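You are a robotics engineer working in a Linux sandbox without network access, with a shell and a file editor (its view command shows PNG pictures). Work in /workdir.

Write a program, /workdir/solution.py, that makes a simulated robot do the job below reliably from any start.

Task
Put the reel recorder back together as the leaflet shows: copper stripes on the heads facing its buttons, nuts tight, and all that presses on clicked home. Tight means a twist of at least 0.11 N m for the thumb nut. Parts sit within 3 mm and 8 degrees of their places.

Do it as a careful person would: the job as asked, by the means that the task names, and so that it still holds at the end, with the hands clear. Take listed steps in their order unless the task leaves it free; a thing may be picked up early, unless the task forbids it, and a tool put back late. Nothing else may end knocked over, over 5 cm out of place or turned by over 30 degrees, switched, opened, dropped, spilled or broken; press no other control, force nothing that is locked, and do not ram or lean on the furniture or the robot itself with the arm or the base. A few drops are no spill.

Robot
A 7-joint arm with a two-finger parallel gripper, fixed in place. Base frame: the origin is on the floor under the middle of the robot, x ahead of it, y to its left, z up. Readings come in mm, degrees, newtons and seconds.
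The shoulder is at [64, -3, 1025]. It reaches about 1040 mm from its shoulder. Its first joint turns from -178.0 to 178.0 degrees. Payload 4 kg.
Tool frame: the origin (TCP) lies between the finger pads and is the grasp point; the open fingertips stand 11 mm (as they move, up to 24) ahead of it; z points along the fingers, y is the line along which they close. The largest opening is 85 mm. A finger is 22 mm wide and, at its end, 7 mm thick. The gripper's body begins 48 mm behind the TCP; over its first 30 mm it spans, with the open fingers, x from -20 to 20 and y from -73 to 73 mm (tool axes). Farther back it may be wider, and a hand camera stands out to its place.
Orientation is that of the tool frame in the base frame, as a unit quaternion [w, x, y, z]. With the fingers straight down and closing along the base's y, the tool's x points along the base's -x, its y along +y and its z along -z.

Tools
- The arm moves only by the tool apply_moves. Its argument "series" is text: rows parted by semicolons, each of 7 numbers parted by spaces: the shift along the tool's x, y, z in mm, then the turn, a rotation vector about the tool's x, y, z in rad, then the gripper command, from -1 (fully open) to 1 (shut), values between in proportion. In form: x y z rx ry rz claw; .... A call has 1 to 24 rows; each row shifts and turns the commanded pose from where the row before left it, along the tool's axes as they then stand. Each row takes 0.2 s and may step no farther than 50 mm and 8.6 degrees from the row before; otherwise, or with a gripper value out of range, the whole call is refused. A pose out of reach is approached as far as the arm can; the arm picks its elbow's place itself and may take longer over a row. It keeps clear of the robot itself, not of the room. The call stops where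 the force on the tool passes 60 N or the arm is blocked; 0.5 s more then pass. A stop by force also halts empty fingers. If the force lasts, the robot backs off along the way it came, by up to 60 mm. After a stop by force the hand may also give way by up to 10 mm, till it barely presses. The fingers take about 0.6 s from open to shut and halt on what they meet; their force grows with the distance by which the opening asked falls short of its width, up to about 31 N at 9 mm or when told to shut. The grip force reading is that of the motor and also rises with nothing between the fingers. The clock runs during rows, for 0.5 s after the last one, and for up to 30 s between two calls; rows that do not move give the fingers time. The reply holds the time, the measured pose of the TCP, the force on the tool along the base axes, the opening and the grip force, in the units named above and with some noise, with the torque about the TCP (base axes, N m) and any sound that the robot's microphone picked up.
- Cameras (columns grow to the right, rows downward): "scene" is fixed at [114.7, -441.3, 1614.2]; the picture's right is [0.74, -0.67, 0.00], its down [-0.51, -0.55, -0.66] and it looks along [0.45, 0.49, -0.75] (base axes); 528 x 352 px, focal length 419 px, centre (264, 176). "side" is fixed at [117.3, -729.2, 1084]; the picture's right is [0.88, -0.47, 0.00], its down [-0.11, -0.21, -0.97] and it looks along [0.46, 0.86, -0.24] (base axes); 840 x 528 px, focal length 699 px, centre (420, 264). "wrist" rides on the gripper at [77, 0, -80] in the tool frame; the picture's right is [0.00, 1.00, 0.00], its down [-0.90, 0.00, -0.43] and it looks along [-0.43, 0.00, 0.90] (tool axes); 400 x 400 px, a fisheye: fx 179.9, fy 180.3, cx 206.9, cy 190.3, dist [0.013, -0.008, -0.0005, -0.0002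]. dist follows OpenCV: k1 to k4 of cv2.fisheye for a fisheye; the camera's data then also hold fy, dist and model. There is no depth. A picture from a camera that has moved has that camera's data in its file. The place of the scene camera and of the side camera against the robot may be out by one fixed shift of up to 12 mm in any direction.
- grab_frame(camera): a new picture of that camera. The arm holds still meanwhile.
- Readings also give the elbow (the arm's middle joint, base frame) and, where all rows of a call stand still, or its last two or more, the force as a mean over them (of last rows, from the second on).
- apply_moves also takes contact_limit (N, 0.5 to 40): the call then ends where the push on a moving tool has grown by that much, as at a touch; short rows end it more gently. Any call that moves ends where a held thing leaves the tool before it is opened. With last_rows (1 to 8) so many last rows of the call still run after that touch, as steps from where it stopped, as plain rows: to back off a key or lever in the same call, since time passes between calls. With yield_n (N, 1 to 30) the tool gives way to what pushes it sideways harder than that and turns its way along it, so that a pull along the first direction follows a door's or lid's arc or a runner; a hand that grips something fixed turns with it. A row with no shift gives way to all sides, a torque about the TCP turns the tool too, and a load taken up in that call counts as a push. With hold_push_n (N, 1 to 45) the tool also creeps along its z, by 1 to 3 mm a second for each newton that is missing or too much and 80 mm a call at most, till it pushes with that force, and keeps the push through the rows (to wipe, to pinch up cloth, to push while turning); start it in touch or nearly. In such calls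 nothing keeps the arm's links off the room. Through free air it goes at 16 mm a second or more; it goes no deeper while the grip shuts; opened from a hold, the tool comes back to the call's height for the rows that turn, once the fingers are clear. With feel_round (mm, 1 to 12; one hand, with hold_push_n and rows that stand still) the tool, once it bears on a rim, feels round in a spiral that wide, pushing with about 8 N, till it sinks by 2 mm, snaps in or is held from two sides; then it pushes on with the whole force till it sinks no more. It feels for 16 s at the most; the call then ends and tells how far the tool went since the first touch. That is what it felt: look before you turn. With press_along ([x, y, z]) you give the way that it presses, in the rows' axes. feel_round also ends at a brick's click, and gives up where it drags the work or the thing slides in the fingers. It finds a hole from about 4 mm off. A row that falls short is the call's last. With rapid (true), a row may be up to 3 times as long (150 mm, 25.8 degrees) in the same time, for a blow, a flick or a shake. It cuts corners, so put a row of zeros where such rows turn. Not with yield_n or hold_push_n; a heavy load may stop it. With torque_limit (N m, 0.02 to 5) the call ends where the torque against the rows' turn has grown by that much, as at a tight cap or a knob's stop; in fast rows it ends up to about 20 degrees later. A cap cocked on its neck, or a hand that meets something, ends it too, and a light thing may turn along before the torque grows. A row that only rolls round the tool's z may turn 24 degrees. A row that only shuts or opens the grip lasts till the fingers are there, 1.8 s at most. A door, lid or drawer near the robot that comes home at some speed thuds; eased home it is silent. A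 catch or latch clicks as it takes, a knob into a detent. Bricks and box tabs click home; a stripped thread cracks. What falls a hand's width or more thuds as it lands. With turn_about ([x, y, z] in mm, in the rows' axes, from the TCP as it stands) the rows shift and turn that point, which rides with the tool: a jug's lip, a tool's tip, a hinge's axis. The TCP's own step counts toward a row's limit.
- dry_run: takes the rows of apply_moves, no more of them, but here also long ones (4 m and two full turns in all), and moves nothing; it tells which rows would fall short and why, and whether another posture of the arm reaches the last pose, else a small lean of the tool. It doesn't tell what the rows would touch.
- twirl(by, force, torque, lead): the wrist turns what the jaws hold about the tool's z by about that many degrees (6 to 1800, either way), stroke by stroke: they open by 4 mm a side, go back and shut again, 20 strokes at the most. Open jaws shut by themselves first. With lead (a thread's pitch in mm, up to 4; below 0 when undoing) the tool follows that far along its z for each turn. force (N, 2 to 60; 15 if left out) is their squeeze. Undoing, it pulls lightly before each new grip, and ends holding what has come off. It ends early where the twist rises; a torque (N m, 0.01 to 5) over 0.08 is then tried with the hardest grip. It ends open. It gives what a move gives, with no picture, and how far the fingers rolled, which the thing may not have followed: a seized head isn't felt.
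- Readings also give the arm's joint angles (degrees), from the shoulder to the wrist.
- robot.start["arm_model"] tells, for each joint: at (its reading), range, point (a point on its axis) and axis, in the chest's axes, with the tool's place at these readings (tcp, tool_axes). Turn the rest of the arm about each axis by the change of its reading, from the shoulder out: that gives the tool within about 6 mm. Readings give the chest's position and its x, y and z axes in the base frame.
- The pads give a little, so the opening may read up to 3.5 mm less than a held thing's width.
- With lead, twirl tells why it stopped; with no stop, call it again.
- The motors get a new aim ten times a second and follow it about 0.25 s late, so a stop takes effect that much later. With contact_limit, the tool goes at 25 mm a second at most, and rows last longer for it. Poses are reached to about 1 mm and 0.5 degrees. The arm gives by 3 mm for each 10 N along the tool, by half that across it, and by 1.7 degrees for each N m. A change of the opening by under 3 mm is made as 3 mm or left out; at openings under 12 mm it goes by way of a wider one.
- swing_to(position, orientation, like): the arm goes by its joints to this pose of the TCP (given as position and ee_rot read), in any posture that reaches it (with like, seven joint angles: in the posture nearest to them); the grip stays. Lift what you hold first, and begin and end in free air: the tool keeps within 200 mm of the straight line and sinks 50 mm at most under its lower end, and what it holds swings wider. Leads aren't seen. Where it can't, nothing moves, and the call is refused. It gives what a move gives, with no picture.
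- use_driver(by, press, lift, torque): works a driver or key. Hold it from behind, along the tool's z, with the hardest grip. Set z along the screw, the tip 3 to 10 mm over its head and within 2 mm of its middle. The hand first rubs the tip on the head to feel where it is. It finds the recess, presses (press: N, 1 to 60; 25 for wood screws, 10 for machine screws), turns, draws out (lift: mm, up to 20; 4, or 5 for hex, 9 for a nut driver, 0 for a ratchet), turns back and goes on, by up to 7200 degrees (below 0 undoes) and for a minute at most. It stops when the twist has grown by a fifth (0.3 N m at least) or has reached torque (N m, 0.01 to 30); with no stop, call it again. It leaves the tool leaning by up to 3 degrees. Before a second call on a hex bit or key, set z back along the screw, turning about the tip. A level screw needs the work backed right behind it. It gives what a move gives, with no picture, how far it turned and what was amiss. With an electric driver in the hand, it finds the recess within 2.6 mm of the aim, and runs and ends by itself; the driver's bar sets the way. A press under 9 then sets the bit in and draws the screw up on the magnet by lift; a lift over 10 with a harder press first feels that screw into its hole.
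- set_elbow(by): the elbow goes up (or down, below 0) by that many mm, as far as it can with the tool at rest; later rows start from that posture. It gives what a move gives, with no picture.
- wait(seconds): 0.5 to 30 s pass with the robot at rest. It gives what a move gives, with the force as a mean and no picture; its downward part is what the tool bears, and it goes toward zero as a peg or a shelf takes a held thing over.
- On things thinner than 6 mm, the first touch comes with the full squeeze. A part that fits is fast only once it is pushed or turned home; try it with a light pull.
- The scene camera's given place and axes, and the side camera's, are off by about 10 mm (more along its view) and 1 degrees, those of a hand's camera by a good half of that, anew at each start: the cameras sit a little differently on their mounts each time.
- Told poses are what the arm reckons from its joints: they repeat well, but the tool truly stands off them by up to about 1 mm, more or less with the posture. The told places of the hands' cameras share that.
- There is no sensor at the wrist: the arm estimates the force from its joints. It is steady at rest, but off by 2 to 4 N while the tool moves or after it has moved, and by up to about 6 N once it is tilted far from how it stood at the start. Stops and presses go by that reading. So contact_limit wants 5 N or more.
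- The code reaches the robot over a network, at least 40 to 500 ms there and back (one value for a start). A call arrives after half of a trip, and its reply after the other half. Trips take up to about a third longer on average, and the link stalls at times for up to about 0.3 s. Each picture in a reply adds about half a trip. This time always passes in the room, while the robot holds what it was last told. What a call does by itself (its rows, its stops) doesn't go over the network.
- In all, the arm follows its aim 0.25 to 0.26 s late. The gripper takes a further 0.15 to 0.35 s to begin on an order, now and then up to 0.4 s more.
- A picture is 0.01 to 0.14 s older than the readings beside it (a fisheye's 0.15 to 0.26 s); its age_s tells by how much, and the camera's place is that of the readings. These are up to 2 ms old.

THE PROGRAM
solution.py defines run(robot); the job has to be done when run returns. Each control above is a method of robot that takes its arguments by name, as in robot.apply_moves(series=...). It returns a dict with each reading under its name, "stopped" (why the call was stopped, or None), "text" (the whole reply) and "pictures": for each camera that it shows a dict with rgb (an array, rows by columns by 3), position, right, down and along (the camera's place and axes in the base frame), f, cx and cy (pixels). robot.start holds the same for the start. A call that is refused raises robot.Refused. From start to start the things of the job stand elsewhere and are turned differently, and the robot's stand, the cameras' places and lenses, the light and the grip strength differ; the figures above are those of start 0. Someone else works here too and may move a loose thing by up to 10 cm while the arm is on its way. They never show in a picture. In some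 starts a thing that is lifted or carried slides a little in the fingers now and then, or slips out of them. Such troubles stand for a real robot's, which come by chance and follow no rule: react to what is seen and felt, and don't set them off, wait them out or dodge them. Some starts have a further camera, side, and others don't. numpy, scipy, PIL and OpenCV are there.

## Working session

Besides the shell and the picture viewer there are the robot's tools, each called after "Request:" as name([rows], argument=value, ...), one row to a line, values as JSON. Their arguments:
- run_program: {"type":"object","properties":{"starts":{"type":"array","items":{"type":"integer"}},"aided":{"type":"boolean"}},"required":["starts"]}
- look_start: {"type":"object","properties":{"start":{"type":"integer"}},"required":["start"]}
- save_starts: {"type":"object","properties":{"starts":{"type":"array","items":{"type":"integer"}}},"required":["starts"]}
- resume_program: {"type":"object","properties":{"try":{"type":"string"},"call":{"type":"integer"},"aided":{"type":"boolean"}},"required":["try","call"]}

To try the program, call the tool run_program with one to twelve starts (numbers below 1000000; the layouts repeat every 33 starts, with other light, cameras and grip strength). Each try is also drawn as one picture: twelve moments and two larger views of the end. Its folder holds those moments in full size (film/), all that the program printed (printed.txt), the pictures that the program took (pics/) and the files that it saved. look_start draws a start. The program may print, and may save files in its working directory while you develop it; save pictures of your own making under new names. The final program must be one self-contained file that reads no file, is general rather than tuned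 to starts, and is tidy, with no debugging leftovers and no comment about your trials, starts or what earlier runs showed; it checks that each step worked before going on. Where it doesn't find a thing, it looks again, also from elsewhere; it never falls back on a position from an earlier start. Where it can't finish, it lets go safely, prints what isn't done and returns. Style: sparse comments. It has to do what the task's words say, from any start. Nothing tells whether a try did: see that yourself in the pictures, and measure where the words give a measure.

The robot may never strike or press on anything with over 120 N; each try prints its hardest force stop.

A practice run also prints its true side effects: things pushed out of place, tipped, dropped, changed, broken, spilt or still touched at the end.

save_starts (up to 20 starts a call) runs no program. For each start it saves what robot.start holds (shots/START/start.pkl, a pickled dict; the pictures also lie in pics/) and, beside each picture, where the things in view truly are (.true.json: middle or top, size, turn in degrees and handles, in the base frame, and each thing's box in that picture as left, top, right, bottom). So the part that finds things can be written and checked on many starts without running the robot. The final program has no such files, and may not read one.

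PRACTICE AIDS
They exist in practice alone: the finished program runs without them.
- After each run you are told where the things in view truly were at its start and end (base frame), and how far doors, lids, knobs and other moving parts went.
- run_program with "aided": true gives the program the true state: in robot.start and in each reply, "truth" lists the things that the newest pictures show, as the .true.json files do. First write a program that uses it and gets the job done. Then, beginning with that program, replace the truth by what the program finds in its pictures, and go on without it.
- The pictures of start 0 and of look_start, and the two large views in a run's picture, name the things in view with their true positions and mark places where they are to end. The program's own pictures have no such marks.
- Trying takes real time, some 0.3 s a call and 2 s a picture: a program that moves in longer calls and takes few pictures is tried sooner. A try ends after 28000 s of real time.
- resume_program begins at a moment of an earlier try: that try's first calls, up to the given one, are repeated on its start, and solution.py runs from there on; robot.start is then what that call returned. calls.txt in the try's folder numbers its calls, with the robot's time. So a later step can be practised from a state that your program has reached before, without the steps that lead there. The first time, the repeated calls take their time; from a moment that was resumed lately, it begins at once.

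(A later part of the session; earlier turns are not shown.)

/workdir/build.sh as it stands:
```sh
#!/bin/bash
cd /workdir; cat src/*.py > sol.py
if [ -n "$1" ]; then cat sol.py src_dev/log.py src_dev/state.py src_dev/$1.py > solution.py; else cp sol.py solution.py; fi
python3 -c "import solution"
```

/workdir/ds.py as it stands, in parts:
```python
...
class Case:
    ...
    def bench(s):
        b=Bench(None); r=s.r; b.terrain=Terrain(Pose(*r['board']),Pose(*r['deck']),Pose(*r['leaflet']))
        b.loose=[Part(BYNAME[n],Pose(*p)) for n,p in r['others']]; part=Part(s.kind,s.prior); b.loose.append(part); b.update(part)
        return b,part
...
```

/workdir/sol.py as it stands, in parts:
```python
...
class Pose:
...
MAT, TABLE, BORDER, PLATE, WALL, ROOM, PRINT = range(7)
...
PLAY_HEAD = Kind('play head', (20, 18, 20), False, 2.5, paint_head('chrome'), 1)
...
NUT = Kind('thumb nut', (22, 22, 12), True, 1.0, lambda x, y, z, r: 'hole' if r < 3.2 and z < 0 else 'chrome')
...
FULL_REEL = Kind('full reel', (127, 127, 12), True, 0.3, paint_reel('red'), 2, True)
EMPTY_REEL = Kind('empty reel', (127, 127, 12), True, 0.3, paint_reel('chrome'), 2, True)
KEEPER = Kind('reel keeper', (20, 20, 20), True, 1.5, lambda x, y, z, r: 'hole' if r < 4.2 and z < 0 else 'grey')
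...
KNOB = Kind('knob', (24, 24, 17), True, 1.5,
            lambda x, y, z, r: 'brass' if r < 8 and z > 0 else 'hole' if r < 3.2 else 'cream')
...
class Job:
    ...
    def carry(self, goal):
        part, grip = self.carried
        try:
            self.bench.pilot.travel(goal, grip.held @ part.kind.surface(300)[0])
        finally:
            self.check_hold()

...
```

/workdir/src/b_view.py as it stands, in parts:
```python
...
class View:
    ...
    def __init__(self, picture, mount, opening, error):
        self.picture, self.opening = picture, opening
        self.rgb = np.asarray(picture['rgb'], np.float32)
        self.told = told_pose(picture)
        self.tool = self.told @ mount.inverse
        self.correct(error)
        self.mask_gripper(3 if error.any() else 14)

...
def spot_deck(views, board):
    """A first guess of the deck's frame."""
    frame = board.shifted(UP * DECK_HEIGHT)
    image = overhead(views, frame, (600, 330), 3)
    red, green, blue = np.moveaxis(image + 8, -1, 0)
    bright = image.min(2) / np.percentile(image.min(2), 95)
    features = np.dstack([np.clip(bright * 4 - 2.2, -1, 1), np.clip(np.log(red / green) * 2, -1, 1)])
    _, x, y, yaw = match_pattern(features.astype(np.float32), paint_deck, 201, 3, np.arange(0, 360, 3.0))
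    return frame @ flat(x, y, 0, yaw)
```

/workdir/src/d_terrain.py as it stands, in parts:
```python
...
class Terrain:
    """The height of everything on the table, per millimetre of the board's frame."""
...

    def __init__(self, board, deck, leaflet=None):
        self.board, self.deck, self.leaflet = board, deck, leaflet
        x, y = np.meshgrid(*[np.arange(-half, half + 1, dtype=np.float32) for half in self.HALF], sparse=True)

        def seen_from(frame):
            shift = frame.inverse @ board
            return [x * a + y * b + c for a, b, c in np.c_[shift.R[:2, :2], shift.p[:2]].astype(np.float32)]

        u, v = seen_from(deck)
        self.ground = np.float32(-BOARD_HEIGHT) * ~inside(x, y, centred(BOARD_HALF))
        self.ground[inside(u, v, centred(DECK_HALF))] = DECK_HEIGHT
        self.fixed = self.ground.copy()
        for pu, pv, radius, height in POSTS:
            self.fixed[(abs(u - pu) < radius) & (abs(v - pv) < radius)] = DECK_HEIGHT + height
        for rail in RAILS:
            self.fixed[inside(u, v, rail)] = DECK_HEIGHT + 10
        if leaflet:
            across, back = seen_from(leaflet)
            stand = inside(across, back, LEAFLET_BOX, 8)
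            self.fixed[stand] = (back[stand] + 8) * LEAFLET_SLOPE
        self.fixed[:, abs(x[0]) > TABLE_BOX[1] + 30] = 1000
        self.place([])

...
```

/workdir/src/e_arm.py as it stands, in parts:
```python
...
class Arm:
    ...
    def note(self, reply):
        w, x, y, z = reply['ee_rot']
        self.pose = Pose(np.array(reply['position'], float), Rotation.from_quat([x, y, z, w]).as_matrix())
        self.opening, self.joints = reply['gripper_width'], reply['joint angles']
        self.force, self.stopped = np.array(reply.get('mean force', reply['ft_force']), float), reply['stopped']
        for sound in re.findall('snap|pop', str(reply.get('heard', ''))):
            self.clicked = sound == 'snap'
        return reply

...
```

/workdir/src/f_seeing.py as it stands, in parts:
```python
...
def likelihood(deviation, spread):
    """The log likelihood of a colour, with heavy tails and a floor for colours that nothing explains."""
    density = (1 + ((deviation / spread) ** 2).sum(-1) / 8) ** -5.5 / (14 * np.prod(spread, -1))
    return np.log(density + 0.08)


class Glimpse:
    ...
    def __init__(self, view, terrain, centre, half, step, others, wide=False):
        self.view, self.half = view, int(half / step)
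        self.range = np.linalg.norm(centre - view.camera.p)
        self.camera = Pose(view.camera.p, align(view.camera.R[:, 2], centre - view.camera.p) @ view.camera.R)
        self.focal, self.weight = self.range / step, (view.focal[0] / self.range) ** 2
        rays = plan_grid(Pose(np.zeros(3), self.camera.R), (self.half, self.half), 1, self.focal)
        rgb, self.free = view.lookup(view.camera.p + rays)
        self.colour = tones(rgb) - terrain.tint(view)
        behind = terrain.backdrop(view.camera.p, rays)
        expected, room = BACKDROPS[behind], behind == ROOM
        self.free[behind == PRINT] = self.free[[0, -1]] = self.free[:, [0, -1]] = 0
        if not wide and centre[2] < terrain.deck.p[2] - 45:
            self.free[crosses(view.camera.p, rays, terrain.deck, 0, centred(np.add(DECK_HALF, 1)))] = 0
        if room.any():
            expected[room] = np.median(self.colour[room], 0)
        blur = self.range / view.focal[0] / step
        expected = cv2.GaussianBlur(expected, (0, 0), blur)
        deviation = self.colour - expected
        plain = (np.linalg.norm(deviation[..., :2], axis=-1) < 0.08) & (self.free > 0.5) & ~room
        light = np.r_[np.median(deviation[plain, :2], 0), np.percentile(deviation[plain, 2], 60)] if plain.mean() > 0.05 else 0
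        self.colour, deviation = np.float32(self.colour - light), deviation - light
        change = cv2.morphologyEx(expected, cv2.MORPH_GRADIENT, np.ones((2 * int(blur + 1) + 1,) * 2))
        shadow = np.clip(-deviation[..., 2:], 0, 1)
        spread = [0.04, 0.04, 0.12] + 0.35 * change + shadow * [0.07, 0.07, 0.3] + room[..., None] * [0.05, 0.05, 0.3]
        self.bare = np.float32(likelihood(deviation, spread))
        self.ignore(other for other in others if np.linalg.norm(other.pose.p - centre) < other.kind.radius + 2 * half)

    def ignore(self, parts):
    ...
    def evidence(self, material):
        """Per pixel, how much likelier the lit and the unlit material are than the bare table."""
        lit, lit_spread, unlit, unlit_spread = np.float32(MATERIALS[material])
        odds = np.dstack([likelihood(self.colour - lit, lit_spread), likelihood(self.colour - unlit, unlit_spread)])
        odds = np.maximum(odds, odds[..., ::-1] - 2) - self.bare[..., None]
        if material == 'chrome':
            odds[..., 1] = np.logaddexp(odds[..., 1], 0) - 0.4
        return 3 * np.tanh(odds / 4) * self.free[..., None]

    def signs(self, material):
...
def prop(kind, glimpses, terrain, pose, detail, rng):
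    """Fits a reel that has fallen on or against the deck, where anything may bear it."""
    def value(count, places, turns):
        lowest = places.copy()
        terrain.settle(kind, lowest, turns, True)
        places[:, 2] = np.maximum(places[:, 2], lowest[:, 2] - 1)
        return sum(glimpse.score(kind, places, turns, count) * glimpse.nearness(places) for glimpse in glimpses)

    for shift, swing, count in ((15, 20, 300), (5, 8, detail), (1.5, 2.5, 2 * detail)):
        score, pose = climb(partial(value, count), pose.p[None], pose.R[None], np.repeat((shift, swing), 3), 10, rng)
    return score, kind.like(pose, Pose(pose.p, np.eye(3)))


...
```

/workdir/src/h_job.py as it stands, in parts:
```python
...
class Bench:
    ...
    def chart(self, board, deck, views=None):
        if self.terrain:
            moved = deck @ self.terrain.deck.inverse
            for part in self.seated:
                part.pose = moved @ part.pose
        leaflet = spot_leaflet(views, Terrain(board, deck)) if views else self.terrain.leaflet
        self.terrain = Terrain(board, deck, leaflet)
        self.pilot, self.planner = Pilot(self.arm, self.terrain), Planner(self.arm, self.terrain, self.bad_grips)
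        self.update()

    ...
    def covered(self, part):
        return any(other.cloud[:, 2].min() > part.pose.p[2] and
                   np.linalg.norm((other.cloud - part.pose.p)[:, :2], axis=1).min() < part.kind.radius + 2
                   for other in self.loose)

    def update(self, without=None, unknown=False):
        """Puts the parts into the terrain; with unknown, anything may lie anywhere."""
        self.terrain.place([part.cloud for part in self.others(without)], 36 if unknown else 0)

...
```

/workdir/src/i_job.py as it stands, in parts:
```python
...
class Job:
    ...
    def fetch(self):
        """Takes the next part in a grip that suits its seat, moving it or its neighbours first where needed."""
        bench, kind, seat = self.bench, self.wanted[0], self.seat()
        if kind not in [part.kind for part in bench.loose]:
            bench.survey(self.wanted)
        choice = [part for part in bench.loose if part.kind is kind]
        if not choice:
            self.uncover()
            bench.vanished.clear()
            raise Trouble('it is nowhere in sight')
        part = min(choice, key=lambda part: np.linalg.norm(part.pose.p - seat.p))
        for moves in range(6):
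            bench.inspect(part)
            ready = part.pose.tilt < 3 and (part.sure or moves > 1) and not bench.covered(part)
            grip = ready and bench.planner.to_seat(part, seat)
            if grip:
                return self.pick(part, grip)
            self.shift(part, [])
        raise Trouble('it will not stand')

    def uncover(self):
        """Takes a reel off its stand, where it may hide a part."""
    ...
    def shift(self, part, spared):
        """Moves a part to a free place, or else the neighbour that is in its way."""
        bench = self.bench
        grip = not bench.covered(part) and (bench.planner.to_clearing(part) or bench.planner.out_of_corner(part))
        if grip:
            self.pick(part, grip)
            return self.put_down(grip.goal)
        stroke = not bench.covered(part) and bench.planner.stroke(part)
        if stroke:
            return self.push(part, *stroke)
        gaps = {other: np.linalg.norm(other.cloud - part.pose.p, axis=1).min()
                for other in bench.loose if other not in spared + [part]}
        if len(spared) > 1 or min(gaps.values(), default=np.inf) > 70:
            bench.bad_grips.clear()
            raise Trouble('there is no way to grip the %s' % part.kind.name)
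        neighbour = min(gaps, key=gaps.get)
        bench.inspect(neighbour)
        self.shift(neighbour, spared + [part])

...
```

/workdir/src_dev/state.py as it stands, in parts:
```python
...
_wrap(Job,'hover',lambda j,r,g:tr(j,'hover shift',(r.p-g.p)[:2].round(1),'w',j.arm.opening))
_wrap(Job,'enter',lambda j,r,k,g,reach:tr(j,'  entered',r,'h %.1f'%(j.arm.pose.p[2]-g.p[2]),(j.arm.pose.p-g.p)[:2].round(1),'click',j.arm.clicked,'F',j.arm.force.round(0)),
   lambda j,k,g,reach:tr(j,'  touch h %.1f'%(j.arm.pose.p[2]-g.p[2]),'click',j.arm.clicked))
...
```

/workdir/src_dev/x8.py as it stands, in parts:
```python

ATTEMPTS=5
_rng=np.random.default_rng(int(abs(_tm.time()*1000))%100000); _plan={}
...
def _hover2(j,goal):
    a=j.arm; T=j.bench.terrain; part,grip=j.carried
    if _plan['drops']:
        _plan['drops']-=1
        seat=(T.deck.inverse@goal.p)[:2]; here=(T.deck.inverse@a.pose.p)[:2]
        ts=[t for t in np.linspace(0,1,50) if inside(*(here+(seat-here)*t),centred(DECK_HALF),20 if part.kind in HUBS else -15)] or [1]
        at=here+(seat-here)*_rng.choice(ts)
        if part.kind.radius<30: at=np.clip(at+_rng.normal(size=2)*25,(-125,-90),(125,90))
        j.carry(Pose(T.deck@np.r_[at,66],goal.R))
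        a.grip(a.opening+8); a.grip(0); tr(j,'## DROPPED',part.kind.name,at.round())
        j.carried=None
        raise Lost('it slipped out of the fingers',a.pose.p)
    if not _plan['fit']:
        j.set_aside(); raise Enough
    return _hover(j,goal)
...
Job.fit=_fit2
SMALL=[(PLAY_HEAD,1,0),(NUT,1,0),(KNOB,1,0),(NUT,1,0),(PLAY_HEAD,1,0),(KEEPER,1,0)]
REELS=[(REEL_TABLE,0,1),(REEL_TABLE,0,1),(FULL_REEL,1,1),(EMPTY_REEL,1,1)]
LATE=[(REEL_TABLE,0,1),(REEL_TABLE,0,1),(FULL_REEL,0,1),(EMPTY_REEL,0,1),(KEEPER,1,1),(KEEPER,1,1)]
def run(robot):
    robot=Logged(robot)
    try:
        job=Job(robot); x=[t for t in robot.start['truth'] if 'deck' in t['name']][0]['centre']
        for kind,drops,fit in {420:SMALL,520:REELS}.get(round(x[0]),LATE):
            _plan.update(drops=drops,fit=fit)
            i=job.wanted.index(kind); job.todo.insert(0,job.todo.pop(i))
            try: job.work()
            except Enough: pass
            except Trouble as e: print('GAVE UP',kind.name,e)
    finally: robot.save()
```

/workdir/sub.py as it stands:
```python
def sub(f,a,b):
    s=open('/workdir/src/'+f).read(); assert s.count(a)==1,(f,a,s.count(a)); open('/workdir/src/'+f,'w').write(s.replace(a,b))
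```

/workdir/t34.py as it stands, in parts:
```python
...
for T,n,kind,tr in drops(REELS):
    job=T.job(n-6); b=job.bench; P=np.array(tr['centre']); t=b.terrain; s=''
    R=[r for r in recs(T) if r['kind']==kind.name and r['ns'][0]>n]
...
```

View /workdir/v/s.png

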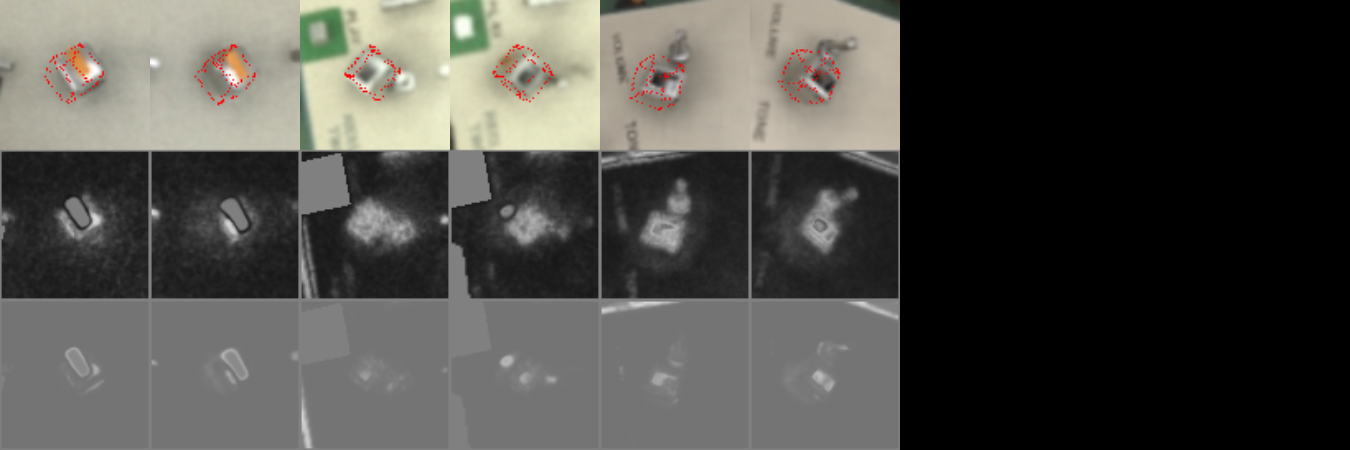

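```bash
cd /workdir && cat > e7.py <<'E'
from sub import sub
sub('d_terrain.py',"""    def __init__(self, board, deck, leaflet=None):
        self.board, self.deck, self.leaflet = board, deck, leaflet
""","""    def __init__(self, board, deck, leaflet=None, plate_credit=0.0):
        self.board, self.deck, self.leaflet, self.plate_credit = board, deck, leaflet, plate_credit
""")
sub('h_job.py',"""        self.terrain = Terrain(board, deck, leaflet)
""","""        self.terrain = Terrain(board, deck, leaflet, self.terrain.plate_credit if self.terrain else 0.0)
""")
sub('f_seeing.py',"""        self.bare = np.float32(likelihood(deviation, spread))
""","""        self.bare = np.float32(likelihood(deviation, spread))
        self.credit = np.float32(terrain.plate_credit * (behind == PLATE))
""")
sub('f_seeing.py',"""            odds[..., 1] = np.logaddexp(odds[..., 1], 0) - 0.4
""","""            odds[..., 1] = np.logaddexp(odds[..., 1], 0) - 0.4
            odds += self.credit[..., None]
""")
sub('f_seeing.py',"""        lowest = places.copy()
""","""        lowest = np.clip(places, start - 20, start + 20, out=places).copy()
""")
sub('f_seeing.py',"""    for shift, swing, count in ((15""","""    start = pose.p
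    for shift, swing, count in ((15""")
sub('i_job.py',"""            self.uncover()
            bench.vanished.clear()
""","""            # Chrome mirrors the deck's plate, so a part that fell there shows only faintly.
            bench.terrain.plate_credit = 0.7
            bench.vanished.clear()
            self.uncover()
""")
sub('i_job.py',"""        bench.bad_grips.clear()
        bench.update()
        self.todo.pop(0)""","""        bench.bad_grips.clear()
        bench.terrain.plate_credit = 0.0
        bench.update()
        self.todo.pop(0)""")
sub('i_job.py',"""            ready = part.pose.tilt < 3 and (part.sure or moves > 1) and not bench.covered(part)
""","""            standing = part.pose.tilt < 3 and part.pose.p[2] < bench.terrain.deck.p[2]
            ready = standing and (part.sure or moves > 1) and not bench.covered(part)
""")
sub('e_arm.py',"""        self.opening, self.joints = reply['gripper_width'], reply['joint angles']
        self.force, self.stopped = np.array(reply.get('mean force', reply['ft_force']), float), reply['stopped']
""","""        self.opening, self.joints, self.stopped = reply['gripper_width'], reply['joint angles'], reply['stopped']
""")
sub('b_view.py',"    red, green, blue = np.moveaxis(image + 8, -1, 0)","    red, green, _ = np.moveaxis(image + 8, -1, 0)")
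E
python3 e7.py && sed -i "s/,'F',j.arm.force.round(0))/)/" src_dev/state.py && ./build.sh full && sed -i 's/t=b.terrain/t=b.terrain; t.plate_credit=float(os.environ.get("CR",0))/' t31.py t32.py t33.py t34.py && CR=0.7 python3 -W ignore t32.py | head -3 && CR=0.7 python3 -W ignore t31.py | grep nut;  CR=0.7 python3 -W ignore t34.py | grep empty; python3 -W ignore t34.py | grep "720"
```

```text
start7 101 play head [-55. -27.  66.] | [-53, 1, 9] t90 m0.36 s319 [16, -43, 13] t47 m0.21 s74 [-48, -49, 14] t49 m0.18 s139
start8 99 play head [ 26. -63.  66.] | [55, -73, 9] t90 m0.48 s457 [-39, -52, 14] t65 m0.16 s119 [21, -55, 14] t35 m0.16 s119
start13 101 play head [-79. -86.  66.] | [-136, 106, 10] t0 m0.50 s204 [-97, -54, 10] t90 m0.42 s367 [-48, -55, 14] t42 m0.22 s164
start7 344 thumb nut [-125  -24    6] 0 err [0] | *[-125, -24, 6] m0.91 s651 [-137, 129, -64] m0.55 s37 [-49, -45, 11] m0.44 s79 [-54, 0, 11] m0.37 s243
start7 1003 thumb nut [52 -5  6] 0 err [1] | *[52, -4, 6] m1.09 s112 [-126, -25, 6] m0.68 s116 [-55, 2, 12] m0.19 s35 [-141, 46, 12] m0.14 s23
start8 505 thumb nut [-123  -15    6] 0 err [0] | *[-123, -15, 6] m1.05 s785 [-53, -41, 12] m0.22 s66 [-110, -42, 12] m0.12 s43 [-80, 103, 12] m0.11 s55
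start13 602 thumb nut [-56 -88   6] 180 err [0] | *[-56, -88, 6] m0.73 s565 [-94, -56, 11] m0.61 s351 [30, 104, 6] m0.34 s37 [-52, -51, 12] m0.21 s133
start12 395 empty reel 45  [1, 1, 0] t46 m2.4 [0, 2, 0] t43 m1.7 [1, 2, -1] t46 m1.6
start21 720 empty reel 7  [1, 0, -3] t6 m1.6 [2, -1, -2] t6 m0.7
start25 387 empty reel 7  [-1, 2, -1] t1 m1.3 [1, 1, -1] t7 m1.6 [0, 1, -1] t7 m1.5
start27 375 empty reel 11  [-5, 13, 35] t47 m2.0? [-1, 0, -1] t9 m1.2 [-1, 0, -1] t9 m1.5
start21 720 empty reel 7  [0, -1, -3] t6 m1.3 LOST
```

```bash
cd /workdir && python3 - <<'E'
s=open('src_dev/x8.py').read()
s=s.replace("ATTEMPTS=5","ATTEMPTS=9")
s=s.replace("        j.carry(Pose(","        else: at=at+_rng.normal(size=2)*(5,20)\n        j.carry(Pose(")
s=s.replace("SMALL=[(PLAY_HEAD,1,0),(NUT,1,0),(KNOB,1,0),(NUT,1,0),(PLAY_HEAD,1,0),(KEEPER,1,0)]","SMALL=[(PLAY_HEAD,1,1),(NUT,1,0),(NUT,1,0),(KNOB,1,1)]")
s=s.replace("(FULL_REEL,1,1),(EMPTY_REEL,1,1)]","(FULL_REEL,2,1),(EMPTY_REEL,2,1)]")
s=s.replace("{420:SMALL,520:REELS}.get(round(x[0]),LATE)","{420:SMALL}.get(round(x[0]),REELS)")
open('src_dev/x9.py','w').write(s)
E
./build.sh x9
```

```text
(no output)
```

Request:
run_program(starts=[7,8,13,12,21,16,24,0,3], aided=true)

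```text
start 7: the program ran to its end; ended at 2802 s after 1674 calls; force stops 0; side effects: none; picture: runs/030_start7/film.png
truly, at the start (base frame, mm): reel recorder deck middle [420.0, 100.0, 804.0], turned -90.0 degrees; reel table middle [537.0, 535.0, 754.0], turned -139.0 degrees; full tape reel middle [485.0, 355.0, 767.0], turned -90.0 degrees; guide roller middle [276.0, 174.0, 755.0], turned 157.0 degrees; reel table middle [468.0, -109.0, 754.0], turned 90.0 degrees; empty tape reel middle [485.0, -155.0, 767.0], turned -90.0 degrees; guide roller middle [390.0, -350.0, 755.0], turned -149.0 degrees; pinch roller middle [270.0, -90.0, 755.0], turned 84.0 degrees; reel keeper middle [418.0, 574.0, 750.0], turned 47.0 degrees; control knob middle [235.0, 400.0, 757.0], turned 87.0 degrees; reel keeper middle [391.0, -311.0, 759.0], turned -15.0 degrees; control knob middle [199.0, 353.0, 753.0], turned -171.0 degrees; thumb nut middle [247.0, 545.0, 755.0], turned 55.0 degrees; thumb nut middle [271.0, -321.0, 755.0], turned 55.0 degrees; thumb nut middle [223.0, -144.0, 755.0], turned -98.0 degrees; erase head middle [227.0, 153.0, 759.0], turned 59.0 degrees
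truly, at the end (base frame, mm): reel recorder deck middle [420.0, 100.0, 804.0], turned -90.0 degrees; reel table middle [537.0, 535.0, 754.0], turned -139.0 degrees; full tape reel middle [485.0, 355.0, 767.0], turned -90.0 degrees; guide roller middle [276.0, 174.0, 755.0], turned 157.0 degrees; reel table middle [363.0, -233.0, 754.0], turned 7.0 degrees; empty tape reel middle [376.0, -288.0, 761.0], turned -84.0 degrees; guide roller middle [391.0, -357.0, 755.0], turned -139.0 degrees; pinch roller middle [270.0, -90.0, 755.0], turned 84.0 degrees; reel keeper middle [418.0, 574.0, 750.0], turned 47.0 degrees; control knob middle [235.0, 400.0, 757.0], turned 87.0 degrees; reel keeper middle [357.0, -358.0, 759.0], turned 71.0 degrees; control knob middle [325.0, 218.0, 833.0], turned -143.0 degrees; thumb nut middle [363.0, 228.0, 830.0], turned 107.0 degrees; thumb nut middle [271.0, -321.0, 755.0], turned 55.0 degrees; thumb nut middle [390.0, 54.0, 830.0], turned 63.0 degrees; erase head middle [227.0, 153.0, 759.0], turned 59.0 degrees
play head: it slipped out of the fingers; trying again
play head: a reel keeper was taken for a play head; trying again
play head: the play head lies otherwise than it seemed; trying again
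play head: the play head is no longer where it lay; trying again
play head: the grip on the play head failed; trying again
play head: the grip on the play head failed; trying again
play head: the grip on the play head failed; trying again
play head: a thumb nut was taken for a play head; trying again
GAVE UP play head a reel keeper was taken for a play head
thumb nut: it slipped out of the fingers; trying again
thumb nut: a reel keeper was taken for a thumb nut; trying again
thumb nut: a play head was taken for a thumb nut; trying again
thumb nut: a reel keeper was taken for a thumb nut; trying again
thumb nut: a play head was taken for a thumb nut; trying again
thumb nut: a reel keeper was taken for a thumb nut; trying again
thumb nut: a play head was taken for a thumb nut; trying again
thumb nut: a play head was taken for a thumb nut; trying again
GAVE UP thumb nut the thumb nut is no longer where it lay
thumb nut: it slipped out of the fingers; trying again
thumb nut: the thumb nut is no longer where it lay; trying again
thumb nut: the thumb nut is no longer where it lay; trying again
thumb nut: the thumb nut is no longer where it lay; trying again
thumb nut: a play head was taken for a thumb nut; trying again
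thumb nut: the thumb nut is no longer where it lay; trying again
thumb nut: a reel keeper was taken for a thumb nut; trying again
solution.py:107: RuntimeWarning: invalid value encountered in sqrt
  return np.sqrt(57.15 ** 2 - (opening / 2 - 5.2) ** 2) - 32.5
thumb nut: the thumb nut is no longer where it lay; trying again
GAVE UP thumb nut the thumb nut is no longer where it lay
knob: it slipped out of the fingers; trying again
real 3963 s, in calls 2015 s

start 8: the program ran to its end; ended at 688 s after 460 calls; force stops 0; side effects: none; picture: runs/030_start8/film.png
truly, at the start (base frame, mm): reel recorder deck middle [420.0, 0.0, 804.0], turned -90.0 degrees; reel table middle [640.0, 310.0, 745.0], turned -55.0 degrees; full tape reel middle [485.0, 255.0, 767.0], turned -90.0 degrees; guide roller middle [227.0, 428.0, 755.0], turned -146.0 degrees; reel table middle [476.0, -356.0, 754.0], turned 160.0 degrees; empty tape reel middle [485.0, -255.0, 767.0], turned -90.0 degrees; guide roller middle [232.0, -102.0, 755.0], turned 167.0 degrees; pinch roller middle [419.0, -418.0, 755.0], turned -133.0 degrees; reel keeper middle [386.0, 448.0, 759.0], turned -17.0 degrees; control knob middle [381.0, 371.0, 757.0], turned -80.0 degrees; reel keeper middle [234.0, -363.0, 759.0], turned -97.0 degrees; control knob middle [334.0, 376.0, 757.0], turned 85.0 degrees; thumb nut middle [198.0, 303.0, 751.0], turned -88.0 degrees; thumb nut middle [299.0, -319.0, 755.0], turned -121.0 degrees; thumb nut middle [279.0, -185.0, 755.0], turned 107.0 degrees; erase head middle [222.0, 264.0, 759.0], turned 10.0 degrees
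truly, at the end (base frame, mm): reel recorder deck middle [420.0, 0.0, 804.0], turned -90.0 degrees; reel table middle [640.0, 310.0, 745.0], turned -55.0 degrees; full tape reel middle [485.0, 255.0, 767.0], turned -90.0 degrees; guide roller middle [227.0, 428.0, 755.0], turned -146.0 degrees; reel table middle [476.0, -356.0, 754.0], turned 160.0 degrees; empty tape reel middle [485.0, -255.0, 767.0], turned -90.0 degrees; guide roller middle [232.0, -102.0, 755.0], turned 167.0 degrees; pinch roller middle [419.0, -418.0, 755.0], turned -133.0 degrees; reel keeper middle [386.0, 448.0, 759.0], turned -17.0 degrees; control knob middle [381.0, 371.0, 757.0], turned -80.0 degrees; reel keeper middle [234.0, -363.0, 759.0], turned -97.0 degrees; control knob middle [325.0, 118.0, 833.0], turned 81.0 degrees; thumb nut middle [347.0, 124.0, 830.0], turned -23.0 degrees; thumb nut middle [299.0, -319.0, 755.0], turned -121.0 degrees; thumb nut middle [370.0, -348.0, 755.0], turned 131.0 degrees; erase head middle [222.0, 264.0, 759.0], turned 10.0 degrees
play head: it slipped out of the fingers; trying again
thumb nut: it slipped out of the fingers; trying again
thumb nut: the thumb nut is no longer where it lay; trying again
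thumb nut: it slipped out of the fingers; trying again
thumb nut: the thumb nut is no longer where it lay; trying again
thumb nut: the thumb nut is no longer where it lay; trying again
knob: it slipped out of the fingers; trying again
real 1092 s, in calls 628 s

start 13: the program ran to its end; ended at 2271 s after 1401 calls; force stops 1, the hardest at 60 N; side effects: none; picture: runs/030_start13/film.png
truly, at the start (base frame, mm): reel recorder deck middle [420.0, 0.0, 804.0], turned -90.0 degrees; reel table middle [472.0, 368.0, 754.0], turned 83.0 degrees; full tape reel middle [485.0, 255.0, 767.0], turned -90.0 degrees; guide roller middle [194.0, 203.0, 748.0], turned 96.0 degrees; reel table middle [537.0, -423.0, 754.0], turned 45.0 degrees; empty tape reel middle [485.0, -255.0, 767.0], turned -90.0 degrees; guide roller middle [266.0, -403.0, 755.0], turned -93.0 degrees; pinch roller middle [200.0, -215.0, 751.0], turned -165.0 degrees; reel keeper middle [400.0, 357.0, 759.0], turned -169.0 degrees; control knob middle [292.0, 413.0, 757.0], turned 106.0 degrees; reel keeper middle [305.0, -425.0, 759.0], turned -65.0 degrees; control knob middle [215.0, 286.0, 757.0], turned 66.0 degrees; thumb nut middle [222.0, 432.0, 755.0], turned -83.0 degrees; thumb nut middle [276.0, -326.0, 755.0], turned -95.0 degrees; thumb nut middle [396.0, -294.0, 755.0], turned 87.0 degrees; erase head middle [357.0, 180.0, 759.0], turned 130.0 degrees
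truly, at the end (base frame, mm): reel recorder deck middle [420.0, 0.0, 804.0], turned -90.0 degrees; reel table middle [472.0, 368.0, 754.0], turned 83.0 degrees; full tape reel middle [485.0, 255.0, 767.0], turned -90.0 degrees; guide roller middle [194.0, 203.0, 748.0], turned 96.0 degrees; reel table middle [537.0, -423.0, 754.0], turned 45.0 degrees; empty tape reel middle [511.0, -248.0, 765.0], turned -123.0 degrees; guide roller middle [266.0, -403.0, 755.0], turned -93.0 degrees; pinch roller middle [200.0, -215.0, 751.0], turned -165.0 degrees; reel keeper middle [400.0, 357.0, 759.0], turned -169.0 degrees; control knob middle [292.0, 413.0, 757.0], turned 106.0 degrees; reel keeper middle [305.0, -425.0, 759.0], turned -65.0 degrees; control knob middle [325.0, 118.0, 833.0], turned -129.0 degrees; thumb nut middle [378.0, 98.0, 830.0], turned -54.0 degrees; thumb nut middle [276.0, -326.0, 755.0], turned -95.0 degrees; thumb nut middle [414.0, 84.0, 830.0], turned -116.0 degrees; erase head middle [357.0, 180.0, 759.0], turned 130.0 degrees
play head: it slipped out of the fingers; trying again
play head: the play head is no longer where it lay; trying again
play head: the play head lies otherwise than it seemed; trying again
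play head: the play head lies otherwise than it seemed; trying again
play head: the grip on the play head failed; trying again
play head: the grip on the play head failed; trying again
play head: the grip on the play head failed; trying again
play head: the grip on the play head failed; trying again
GAVE UP play head the grip on the play head failed
thumb nut: it slipped out of the fingers; trying again
thumb nut: the thumb nut is no longer where it lay; trying again
thumb nut: the thumb nut is no longer where it lay; trying again
thumb nut: a play head was taken for a thumb nut; trying again
thumb nut: the thumb nut is no longer where it lay; trying again
thumb nut: a play head was taken for a thumb nut; trying again
thumb nut: a play head was taken for a thumb nut; trying again
thumb nut: it slipped out of the fingers; trying again
thumb nut: the thumb nut is no longer where it lay; trying again
thumb nut: the thumb nut lies otherwise than it seemed; trying again
thumb nut: the grip on the thumb nut failed; trying again
thumb nut: the thumb nut is no longer where it lay; trying again
thumb nut: the thumb nut is no longer where it lay; trying again
solution.py:107: RuntimeWarning: invalid value encountered in sqrt
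  return np.sqrt(57.15 ** 2 - (opening / 2 - 5.2) ** 2) - 32.5
thumb nut: the thumb nut is no longer where it lay; trying again
thumb nut: a play head was taken for a thumb nut; trying again
GAVE UP thumb nut a play head was taken for a thumb nut
knob: it slipped out of the fingers; trying again
real 3258 s, in calls 1544 s

start 12: the program ran to its end; ended at 1060 s after 704 calls; force stops 0; side effects: none; picture: runs/030_start12/film.png
truly, at the start (base frame, mm): reel recorder deck middle [520.0, 150.0, 804.0], turned -90.0 degrees; reel table middle [656.0, 568.0, 754.0], turned -49.0 degrees; full tape reel middle [585.0, 405.0, 767.0], turned -90.0 degrees; guide roller middle [495.0, 539.0, 755.0], turned -9.0 degrees; reel table middle [632.0, -209.0, 754.0], turned 77.0 degrees; empty tape reel middle [585.0, -105.0, 767.0], turned -90.0 degrees; guide roller middle [335.0, 12.0, 755.0], turned 92.0 degrees; pinch roller middle [375.0, -238.0, 755.0], turned -132.0 degrees; reel keeper middle [451.0, 626.0, 750.0], turned 0.0 degrees; control knob middle [333.0, 184.0, 757.0], turned 96.0 degrees; reel keeper middle [441.0, -290.0, 759.0], turned 47.0 degrees; control knob middle [315.0, 369.0, 757.0], turned 152.0 degrees; thumb nut middle [414.0, 565.0, 755.0], turned 93.0 degrees; thumb nut middle [514.0, -199.0, 755.0], turned 178.0 degrees; thumb nut middle [370.0, 123.0, 755.0], turned 44.0 degrees; erase head middle [317.0, 589.0, 759.0], turned -123.0 degrees
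truly, at the end (base frame, mm): reel recorder deck middle [520.0, 150.0, 804.0], turned -90.0 degrees; reel table middle [565.0, 220.0, 829.0], turned -72.0 degrees; full tape reel middle [585.0, 405.0, 767.0], turned -90.0 degrees; guide roller middle [495.0, 539.0, 755.0], turned -9.0 degrees; reel table middle [566.0, 80.0, 829.0], turned 108.0 degrees; empty tape reel middle [585.0, -105.0, 767.0], turned -90.0 degrees; guide roller middle [335.0, 12.0, 755.0], turned 92.0 degrees; pinch roller middle [375.0, -238.0, 755.0], turned -132.0 degrees; reel keeper middle [451.0, 626.0, 750.0], turned 0.0 degrees; control knob middle [333.0, 184.0, 757.0], turned 96.0 degrees; reel keeper middle [441.0, -290.0, 759.0], turned 47.0 degrees; control knob middle [315.0, 369.0, 757.0], turned 152.0 degrees; thumb nut middle [414.0, 565.0, 755.0], turned 93.0 degrees; thumb nut middle [514.0, -199.0, 755.0], turned 178.0 degrees; thumb nut middle [370.0, 123.0, 755.0], turned 44.0 degrees; erase head middle [317.0, 589.0, 759.0], turned -123.0 degrees
solution.py:107: RuntimeWarning: invalid value encountered in sqrt
  return np.sqrt(57.15 ** 2 - (opening / 2 - 5.2) ** 2) - 32.5
full reel: there is no way to grip the full reel; trying again
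full reel: there is no way to grip the full reel; trying again
full reel: there is no way to grip the full reel; trying again
full reel: there is no way to grip the full reel; trying again
full reel: there is no way to grip the full reel; trying again
full reel: there is no way to grip the full reel; trying again
full reel: there is no way to grip the full reel; trying again
full reel: there is no way to grip the full reel; trying again
GAVE UP full reel there is no way to grip the full reel
empty reel: there is no way to grip the empty reel; trying again
empty reel: there is no way to grip the empty reel; trying again
empty reel: there is no way to grip the empty reel; trying again
empty reel: there is no way to grip the empty reel; trying again
empty reel: there is no way to grip the empty reel; trying again
empty reel: there is no way to grip the empty reel; trying again
empty reel: there is no way to grip the empty reel; trying again
empty reel: there is no way to grip the empty reel; trying again
GAVE UP empty reel there is no way to grip the empty reel
real 2398 s, in calls 667 s

start 21: the program ran to its end; ended at 1179 s after 722 calls; force stops 0; side effects: none; picture: runs/030_start21/film.png
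truly, at the start (base frame, mm): reel recorder deck middle [520.0, 100.0, 804.0], turned -90.0 degrees; reel table middle [710.0, 562.0, 745.0], turned -128.0 degrees; full tape reel middle [585.0, 355.0, 767.0], turned -90.0 degrees; guide roller middle [318.0, 156.0, 755.0], turned 138.0 degrees; reel table middle [685.0, -159.0, 750.0], turned 5.0 degrees; empty tape reel middle [585.0, -155.0, 767.0], turned -90.0 degrees; guide roller middle [482.0, -80.0, 755.0], turned -105.0 degrees; pinch roller middle [362.0, 177.0, 755.0], turned 84.0 degrees; reel keeper middle [426.0, 480.0, 759.0], turned -172.0 degrees; control knob middle [505.0, 466.0, 757.0], turned 24.0 degrees; reel keeper middle [354.0, -32.0, 759.0], turned 35.0 degrees; control knob middle [509.0, 553.0, 757.0], turned -96.0 degrees; thumb nut middle [342.0, 416.0, 755.0], turned -2.0 degrees; thumb nut middle [367.0, -178.0, 755.0], turned 128.0 degrees; thumb nut middle [496.0, -274.0, 755.0], turned 176.0 degrees; erase head middle [368.0, 458.0, 759.0], turned 119.0 degrees
truly, at the end (base frame, mm): reel recorder deck middle [520.0, 100.0, 804.0], turned -90.0 degrees; reel table middle [566.0, 30.0, 829.0], turned -146.0 degrees; full tape reel middle [585.0, 355.0, 767.0], turned -90.0 degrees; guide roller middle [318.0, 156.0, 755.0], turned 138.0 degrees; reel table middle [565.0, 170.0, 829.0], turned 32.0 degrees; empty tape reel middle [585.0, -155.0, 767.0], turned -90.0 degrees; guide roller middle [482.0, -80.0, 755.0], turned -105.0 degrees; pinch roller middle [362.0, 177.0, 755.0], turned 84.0 degrees; reel keeper middle [426.0, 480.0, 759.0], turned -172.0 degrees; control knob middle [505.0, 466.0, 757.0], turned 24.0 degrees; reel keeper middle [354.0, -32.0, 759.0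], turned 35.0 degrees; control knob middle [509.0, 553.0, 757.0], turned -96.0 degrees; thumb nut middle [342.0, 416.0, 755.0], turned -1.0 degrees; thumb nut middle [367.0, -178.0, 755.0], turned 128.0 degrees; thumb nut middle [496.0, -274.0, 755.0], turned 176.0 degrees; erase head middle [368.0, 458.0, 759.0], turned 119.0 degrees
solution.py:107: RuntimeWarning: invalid value encountered in sqrt
  return np.sqrt(57.15 ** 2 - (opening / 2 - 5.2) ** 2) - 32.5
full reel: there is no way to grip the full reel; trying again
full reel: there is no way to grip the full reel; trying again
full reel: there is no way to grip the full reel; trying again
full reel: there is no way to grip the full reel; trying again
full reel: there is no way to grip the full reel; trying again
full reel: there is no way to grip the full reel; trying again
full reel: there is no way to grip the full reel; trying again
full reel: there is no way to grip the full reel; trying again
GAVE UP full reel there is no way to grip the full reel
empty reel: there is no way to grip the empty reel; trying again
empty reel: there is no way to grip the empty reel; trying again
empty reel: there is no way to grip the empty reel; trying again
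empty reel: there is no way to grip the empty reel; trying again
empty reel: there is no way to grip the empty reel; trying again
empty reel: there is no way to grip the empty reel; trying again
empty reel: there is no way to grip the empty reel; trying again
empty reel: there is no way to grip the empty reel; trying again
GAVE UP empty reel there is no way to grip the empty reel
real 2387 s, in calls 740 s

start 16: the program ran to its end; ended at 1179 s after 619 calls; force stops 0; side effects: none; picture: runs/030_start16/film.png
truly, at the start (base frame, mm): reel recorder deck middle [478.0, 98.0, 804.0], turned 92.0 degrees; reel table middle [673.0, 502.0, 753.0], turned -142.0 degrees; full tape reel middle [585.0, 355.0, 767.0], turned -90.0 degrees; guide roller middle [493.0, 330.0, 755.0], turned 151.0 degrees; reel table middle [669.0, -293.0, 754.0], turned 85.0 degrees; empty tape reel middle [585.0, -155.0, 767.0], turned -90.0 degrees; guide roller middle [439.0, -208.0, 755.0], turned -41.0 degrees; pinch roller middle [361.0, -244.0, 755.0], turned -29.0 degrees; reel keeper middle [298.0, 384.0, 750.0], turned -87.0 degrees; control knob middle [317.0, 343.0, 757.0], turned 3.0 degrees; reel keeper middle [521.0, -320.0, 759.0], turned -29.0 degrees; control knob middle [439.0, 555.0, 757.0], turned -113.0 degrees; thumb nut middle [422.0, 507.0, 755.0], turned 54.0 degrees; thumb nut middle [322.0, -137.0, 755.0], turned -174.0 degrees; thumb nut middle [366.0, -196.0, 755.0], turned 156.0 degrees; erase head middle [424.0, 367.0, 759.0], turned 31.0 degrees
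truly, at the end (base frame, mm): reel recorder deck middle [478.0, 98.0, 804.0], turned 92.0 degrees; reel table middle [430.0, 166.0, 829.0], turned -152.0 degrees; full tape reel middle [585.0, 355.0, 767.0], turned -90.0 degrees; guide roller middle [493.0, 330.0, 755.0], turned 151.0 degrees; reel table middle [436.0, 27.0, 829.0], turned 108.0 degrees; empty tape reel middle [585.0, -155.0, 767.0], turned -90.0 degrees; guide roller middle [439.0, -208.0, 755.0], turned -41.0 degrees; pinch roller middle [361.0, -244.0, 755.0], turned -29.0 degrees; reel keeper middle [298.0, 384.0, 750.0], turned -87.0 degrees; control knob middle [317.0, 343.0, 757.0], turned 3.0 degrees; reel keeper middle [521.0, -320.0, 759.0], turned -29.0 degrees; control knob middle [439.0, 555.0, 757.0], turned -113.0 degrees; thumb nut middle [422.0, 507.0, 755.0], turned 54.0 degrees; thumb nut middle [322.0, -137.0, 755.0], turned -174.0 degrees; thumb nut middle [366.0, -196.0, 755.0], turned 156.0 degrees; erase head middle [424.0, 367.0, 759.0], turned 31.0 degrees
solution.py:107: RuntimeWarning: invalid value encountered in sqrt
  return np.sqrt(57.15 ** 2 - (opening / 2 - 5.2) ** 2) - 32.5
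full reel: there is no way to grip the full reel; trying again
full reel: there is no way to grip the full reel; trying again
full reel: there is no way to grip the full reel; trying again
full reel: there is no way to grip the full reel; trying again
full reel: there is no way to grip the full reel; trying again
full reel: there is no way to grip the full reel; trying again
full reel: there is no way to grip the full reel; trying again
full reel: there is no way to grip the full reel; trying again
GAVE UP full reel there is no way to grip the full reel
empty reel: there is no way to grip the empty reel; trying again
empty reel: there is no way to grip the empty reel; trying again
empty reel: there is no way to grip the empty reel; trying again
empty reel: there is no way to grip the empty reel; trying again
empty reel: there is no way to grip the empty reel; trying again
empty reel: there is no way to grip the empty reel; trying again
empty reel: there is no way to grip the empty reel; trying again
empty reel: there is no way to grip the empty reel; trying again
GAVE UP empty reel there is no way to grip the empty reel
real 2463 s, in calls 694 s

start 24: the program ran to its end; ended at 1338 s after 743 calls; force stops 0; side effects: none; picture: runs/030_start24/film.png
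truly, at the start (base frame, mm): reel recorder deck middle [400.0, -269.0, 804.0], turned -136.0 degrees; reel table middle [790.0, 8.0, 751.0], turned 43.0 degrees; full tape reel middle [628.0, -137.0, 767.0], turned -136.0 degrees; guide roller middle [475.0, 59.0, 755.0], turned 93.0 degrees; reel table middle [148.0, -685.0, 751.0], turned -15.0 degrees; empty tape reel middle [263.0, -494.0, 767.0], turned -136.0 degrees; guide roller middle [25.0, -532.0, 755.0], turned 155.0 degrees; pinch roller middle [228.0, -172.0, 755.0], turned -120.0 degrees; reel keeper middle [477.0, -74.0, 759.0], turned -100.0 degrees; control knob middle [369.0, -24.0, 757.0], turned -6.0 degrees; reel keeper middle [198.0, -344.0, 759.0], turned -48.0 degrees; control knob middle [506.0, 92.0, 757.0], turned 110.0 degrees; thumb nut middle [630.0, 187.0, 746.0], turned 34.0 degrees; thumb nut middle [179.0, -263.0, 755.0], turned -88.0 degrees; thumb nut middle [-3.0, -511.0, 755.0], turned 42.0 degrees; erase head middle [470.0, -20.0, 759.0], turned 45.0 degrees
truly, at the end (base frame, mm): reel recorder deck middle [400.0, -269.0, 804.0], turned -136.0 degrees; reel table middle [482.0, -253.0, 829.0], turned -27.0 degrees; full tape reel middle [628.0, -137.0, 767.0], turned -136.0 degrees; guide roller middle [475.0, 59.0, 755.0], turned 93.0 degrees; reel table middle [382.0, -351.0, 829.0], turned 30.0 degrees; empty tape reel middle [263.0, -494.0, 767.0], turned -136.0 degrees; guide roller middle [25.0, -532.0, 755.0], turned 155.0 degrees; pinch roller middle [228.0, -172.0, 755.0], turned -120.0 degrees; reel keeper middle [477.0, -74.0, 759.0], turned -100.0 degrees; control knob middle [369.0, -24.0, 757.0], turned -6.0 degrees; reel keeper middle [198.0, -344.0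, 759.0], turned -48.0 degrees; control knob middle [506.0, 92.0, 757.0], turned 110.0 degrees; thumb nut middle [630.0, 187.0, 746.0], turned 34.0 degrees; thumb nut middle [179.0, -263.0, 755.0], turned -88.0 degrees; thumb nut middle [-3.0, -511.0, 755.0], turned 42.0 degrees; erase head middle [470.0, -20.0, 759.0], turned 45.0 degrees
solution.py:107: RuntimeWarning: invalid value encountered in sqrt
  return np.sqrt(57.15 ** 2 - (opening / 2 - 5.2) ** 2) - 32.5
full reel: there is no way to grip the full reel; trying again
full reel: there is no way to grip the full reel; trying again
full reel: there is no way to grip the full reel; trying again
full reel: there is no way to grip the full reel; trying again
full reel: there is no way to grip the full reel; trying again
full reel: there is no way to grip the full reel; trying again
full reel: there is no way to grip the full reel; trying again
full reel: there is no way to grip the full reel; trying again
GAVE UP full reel there is no way to grip the full reel
empty reel: there is no way to grip the empty reel; trying again
empty reel: there is no way to grip the empty reel; trying again
empty reel: there is no way to grip the empty reel; trying again
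empty reel: there is no way to grip the empty reel; trying again
empty reel: there is no way to grip the empty reel; trying again
empty reel: there is no way to grip the empty reel; trying again
empty reel: there is no way to grip the empty reel; trying again
empty reel: there is no way to grip the empty reel; trying again
GAVE UP empty reel there is no way to grip the empty reel
real 2475 s, in calls 805 s

start 0: the program ran to its end; ended at 1113 s after 672 calls; force stops 0; side effects: none; picture: runs/030_start0/film.png
truly, at the start (base frame, mm): reel recorder deck middle [570.0, 150.0, 804.0], turned -90.0 degrees; reel table middle [613.0, 591.0, 754.0], turned -72.0 degrees; full tape reel middle [635.0, 405.0, 767.0], turned -90.0 degrees; guide roller middle [351.0, 495.0, 748.0], turned 88.0 degrees; reel table middle [728.0, -272.0, 752.0], turned 59.0 degrees; empty tape reel middle [635.0, -105.0, 767.0], turned -90.0 degrees; guide roller middle [484.0, -271.0, 755.0], turned 7.0 degrees; pinch roller middle [353.0, -21.0, 751.0], turned 109.0 degrees; reel keeper middle [532.0, 543.0, 759.0], turned -143.0 degrees; control knob middle [350.0, 594.0, 753.0], turned 0.0 degrees; reel keeper middle [392.0, -143.0, 759.0], turned -166.0 degrees; control knob middle [365.0, 237.0, 757.0], turned -92.0 degrees; thumb nut middle [436.0, 542.0, 755.0], turned 73.0 degrees; thumb nut middle [529.0, -319.0, 751.0], turned -166.0 degrees; thumb nut middle [416.0, 8.0, 755.0], turned 37.0 degrees; erase head middle [346.0, 399.0, 754.0], turned 166.0 degrees
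truly, at the end (base frame, mm): reel recorder deck middle [570.0, 150.0, 804.0], turned -90.0 degrees; reel table middle [615.0, 219.0, 829.0], turned -95.0 degrees; full tape reel middle [635.0, 405.0, 767.0], turned -90.0 degrees; guide roller middle [351.0, 495.0, 748.0], turned 88.0 degrees; reel table middle [615.0, 80.0, 829.0], turned 98.0 degrees; empty tape reel middle [635.0, -105.0, 767.0], turned -90.0 degrees; guide roller middle [484.0, -271.0, 755.0], turned 7.0 degrees; pinch roller middle [353.0, -21.0, 751.0], turned 109.0 degrees; reel keeper middle [532.0, 543.0, 759.0], turned -143.0 degrees; control knob middle [350.0, 594.0, 753.0], turned 0.0 degrees; reel keeper middle [392.0, -143.0, 759.0], turned -166.0 degrees; control knob middle [365.0, 237.0, 757.0], turned -92.0 degrees; thumb nut middle [436.0, 542.0, 755.0], turned 73.0 degrees; thumb nut middle [529.0, -319.0, 751.0], turned -166.0 degrees; thumb nut middle [416.0, 8.0, 755.0], turned 37.0 degrees; erase head middle [346.0, 399.0, 754.0], turned 167.0 degrees
solution.py:107: RuntimeWarning: invalid value encountered in sqrt
  return np.sqrt(57.15 ** 2 - (opening / 2 - 5.2) ** 2) - 32.5
full reel: there is no way to grip the full reel; trying again
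full reel: there is no way to grip the full reel; trying again
full reel: there is no way to grip the full reel; trying again
full reel: there is no way to grip the full reel; trying again
full reel: there is no way to grip the full reel; trying again
full reel: there is no way to grip the full reel; trying again
full reel: there is no way to grip the full reel; trying again
full reel: there is no way to grip the full reel; trying again
GAVE UP full reel there is no way to grip the full reel
empty reel: there is no way to grip the empty reel; trying again
empty reel: there is no way to grip the empty reel; trying again
empty reel: there is no way to grip the empty reel; trying again
empty reel: there is no way to grip the empty reel; trying again
empty reel: there is no way to grip the empty reel; trying again
empty reel: there is no way to grip the empty reel; trying again
empty reel: there is no way to grip the empty reel; trying again
empty reel: there is no way to grip the empty reel; trying again
GAVE UP empty reel there is no way to grip the empty reel
real 2353 s, in calls 676 s

start 3: the program ran to its end; ended at 963 s after 630 calls; force stops 0; side effects: none; picture: runs/030_start3/film.png
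truly, at the start (base frame, mm): reel recorder deck middle [478.0, 115.0, 804.0], turned -90.0 degrees; reel table middle [629.0, 545.0, 754.0], turned 156.0 degrees; full tape reel middle [543.0, 370.0, 767.0], turned -90.0 degrees; guide roller middle [283.0, 418.0, 755.0], turned 41.0 degrees; reel table middle [607.0, -202.0, 754.0], turned -147.0 degrees; empty tape reel middle [544.0, -140.0, 767.0], turned -90.0 degrees; guide roller middle [246.0, -20.0, 746.0], turned 123.0 degrees; pinch roller middle [370.0, -234.0, 755.0], turned -76.0 degrees; reel keeper middle [370.0, 547.0, 759.0], turned -30.0 degrees; control knob middle [294.0, 477.0, 757.0], turned 94.0 degrees; reel keeper middle [366.0, -193.0, 759.0], turned 153.0 degrees; control knob middle [391.0, 296.0, 757.0], turned -126.0 degrees; thumb nut middle [446.0, 344.0, 755.0], turned -95.0 degrees; thumb nut middle [473.0, -332.0, 755.0], turned -14.0 degrees; thumb nut middle [333.0, 124.0, 755.0], turned -47.0 degrees; erase head middle [437.0, 510.0, 759.0], turned -179.0 degrees
truly, at the end (base frame, mm): reel recorder deck middle [478.0, 115.0, 804.0], turned -90.0 degrees; reel table middle [524.0, 185.0, 829.0], turned 166.0 degrees; full tape reel middle [543.0, 370.0, 767.0], turned -90.0 degrees; guide roller middle [283.0, 418.0, 755.0], turned 41.0 degrees; reel table middle [524.0, 46.0, 829.0], turned -108.0 degrees; empty tape reel middle [544.0, -140.0, 767.0], turned -90.0 degrees; guide roller middle [246.0, -20.0, 746.0], turned 123.0 degrees; pinch roller middle [370.0, -234.0, 755.0], turned -76.0 degrees; reel keeper middle [370.0, 547.0, 759.0], turned -30.0 degrees; control knob middle [294.0, 477.0, 757.0], turned 94.0 degrees; reel keeper middle [366.0, -193.0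, 759.0], turned 153.0 degrees; control knob middle [391.0, 296.0, 757.0], turned -126.0 degrees; thumb nut middle [446.0, 344.0, 755.0], turned -95.0 degrees; thumb nut middle [473.0, -332.0, 755.0], turned -14.0 degrees; thumb nut middle [333.0, 124.0, 755.0], turned -47.0 degrees; erase head middle [437.0, 510.0, 759.0], turned -179.0 degrees
solution.py:107: RuntimeWarning: invalid value encountered in sqrt
  return np.sqrt(57.15 ** 2 - (opening / 2 - 5.2) ** 2) - 32.5
full reel: there is no way to grip the full reel; trying again
full reel: there is no way to grip the full reel; trying again
full reel: there is no way to grip the full reel; trying again
full reel: there is no way to grip the full reel; trying again
full reel: there is no way to grip the full reel; trying again
full reel: there is no way to grip the full reel; trying again
full reel: there is no way to grip the full reel; trying again
full reel: there is no way to grip the full reel; trying again
GAVE UP full reel there is no way to grip the full reel
empty reel: there is no way to grip the empty reel; trying again
empty reel: there is no way to grip the empty reel; trying again
empty reel: there is no way to grip the empty reel; trying again
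empty reel: there is no way to grip the empty reel; trying again
empty reel: there is no way to grip the empty reel; trying again
empty reel: there is no way to grip the empty reel; trying again
empty reel: there is no way to grip the empty reel; trying again
empty reel: there is no way to grip the empty reel; trying again
GAVE UP empty reel there is no way to grip the empty reel
real 2370 s, in calls 621 s
```

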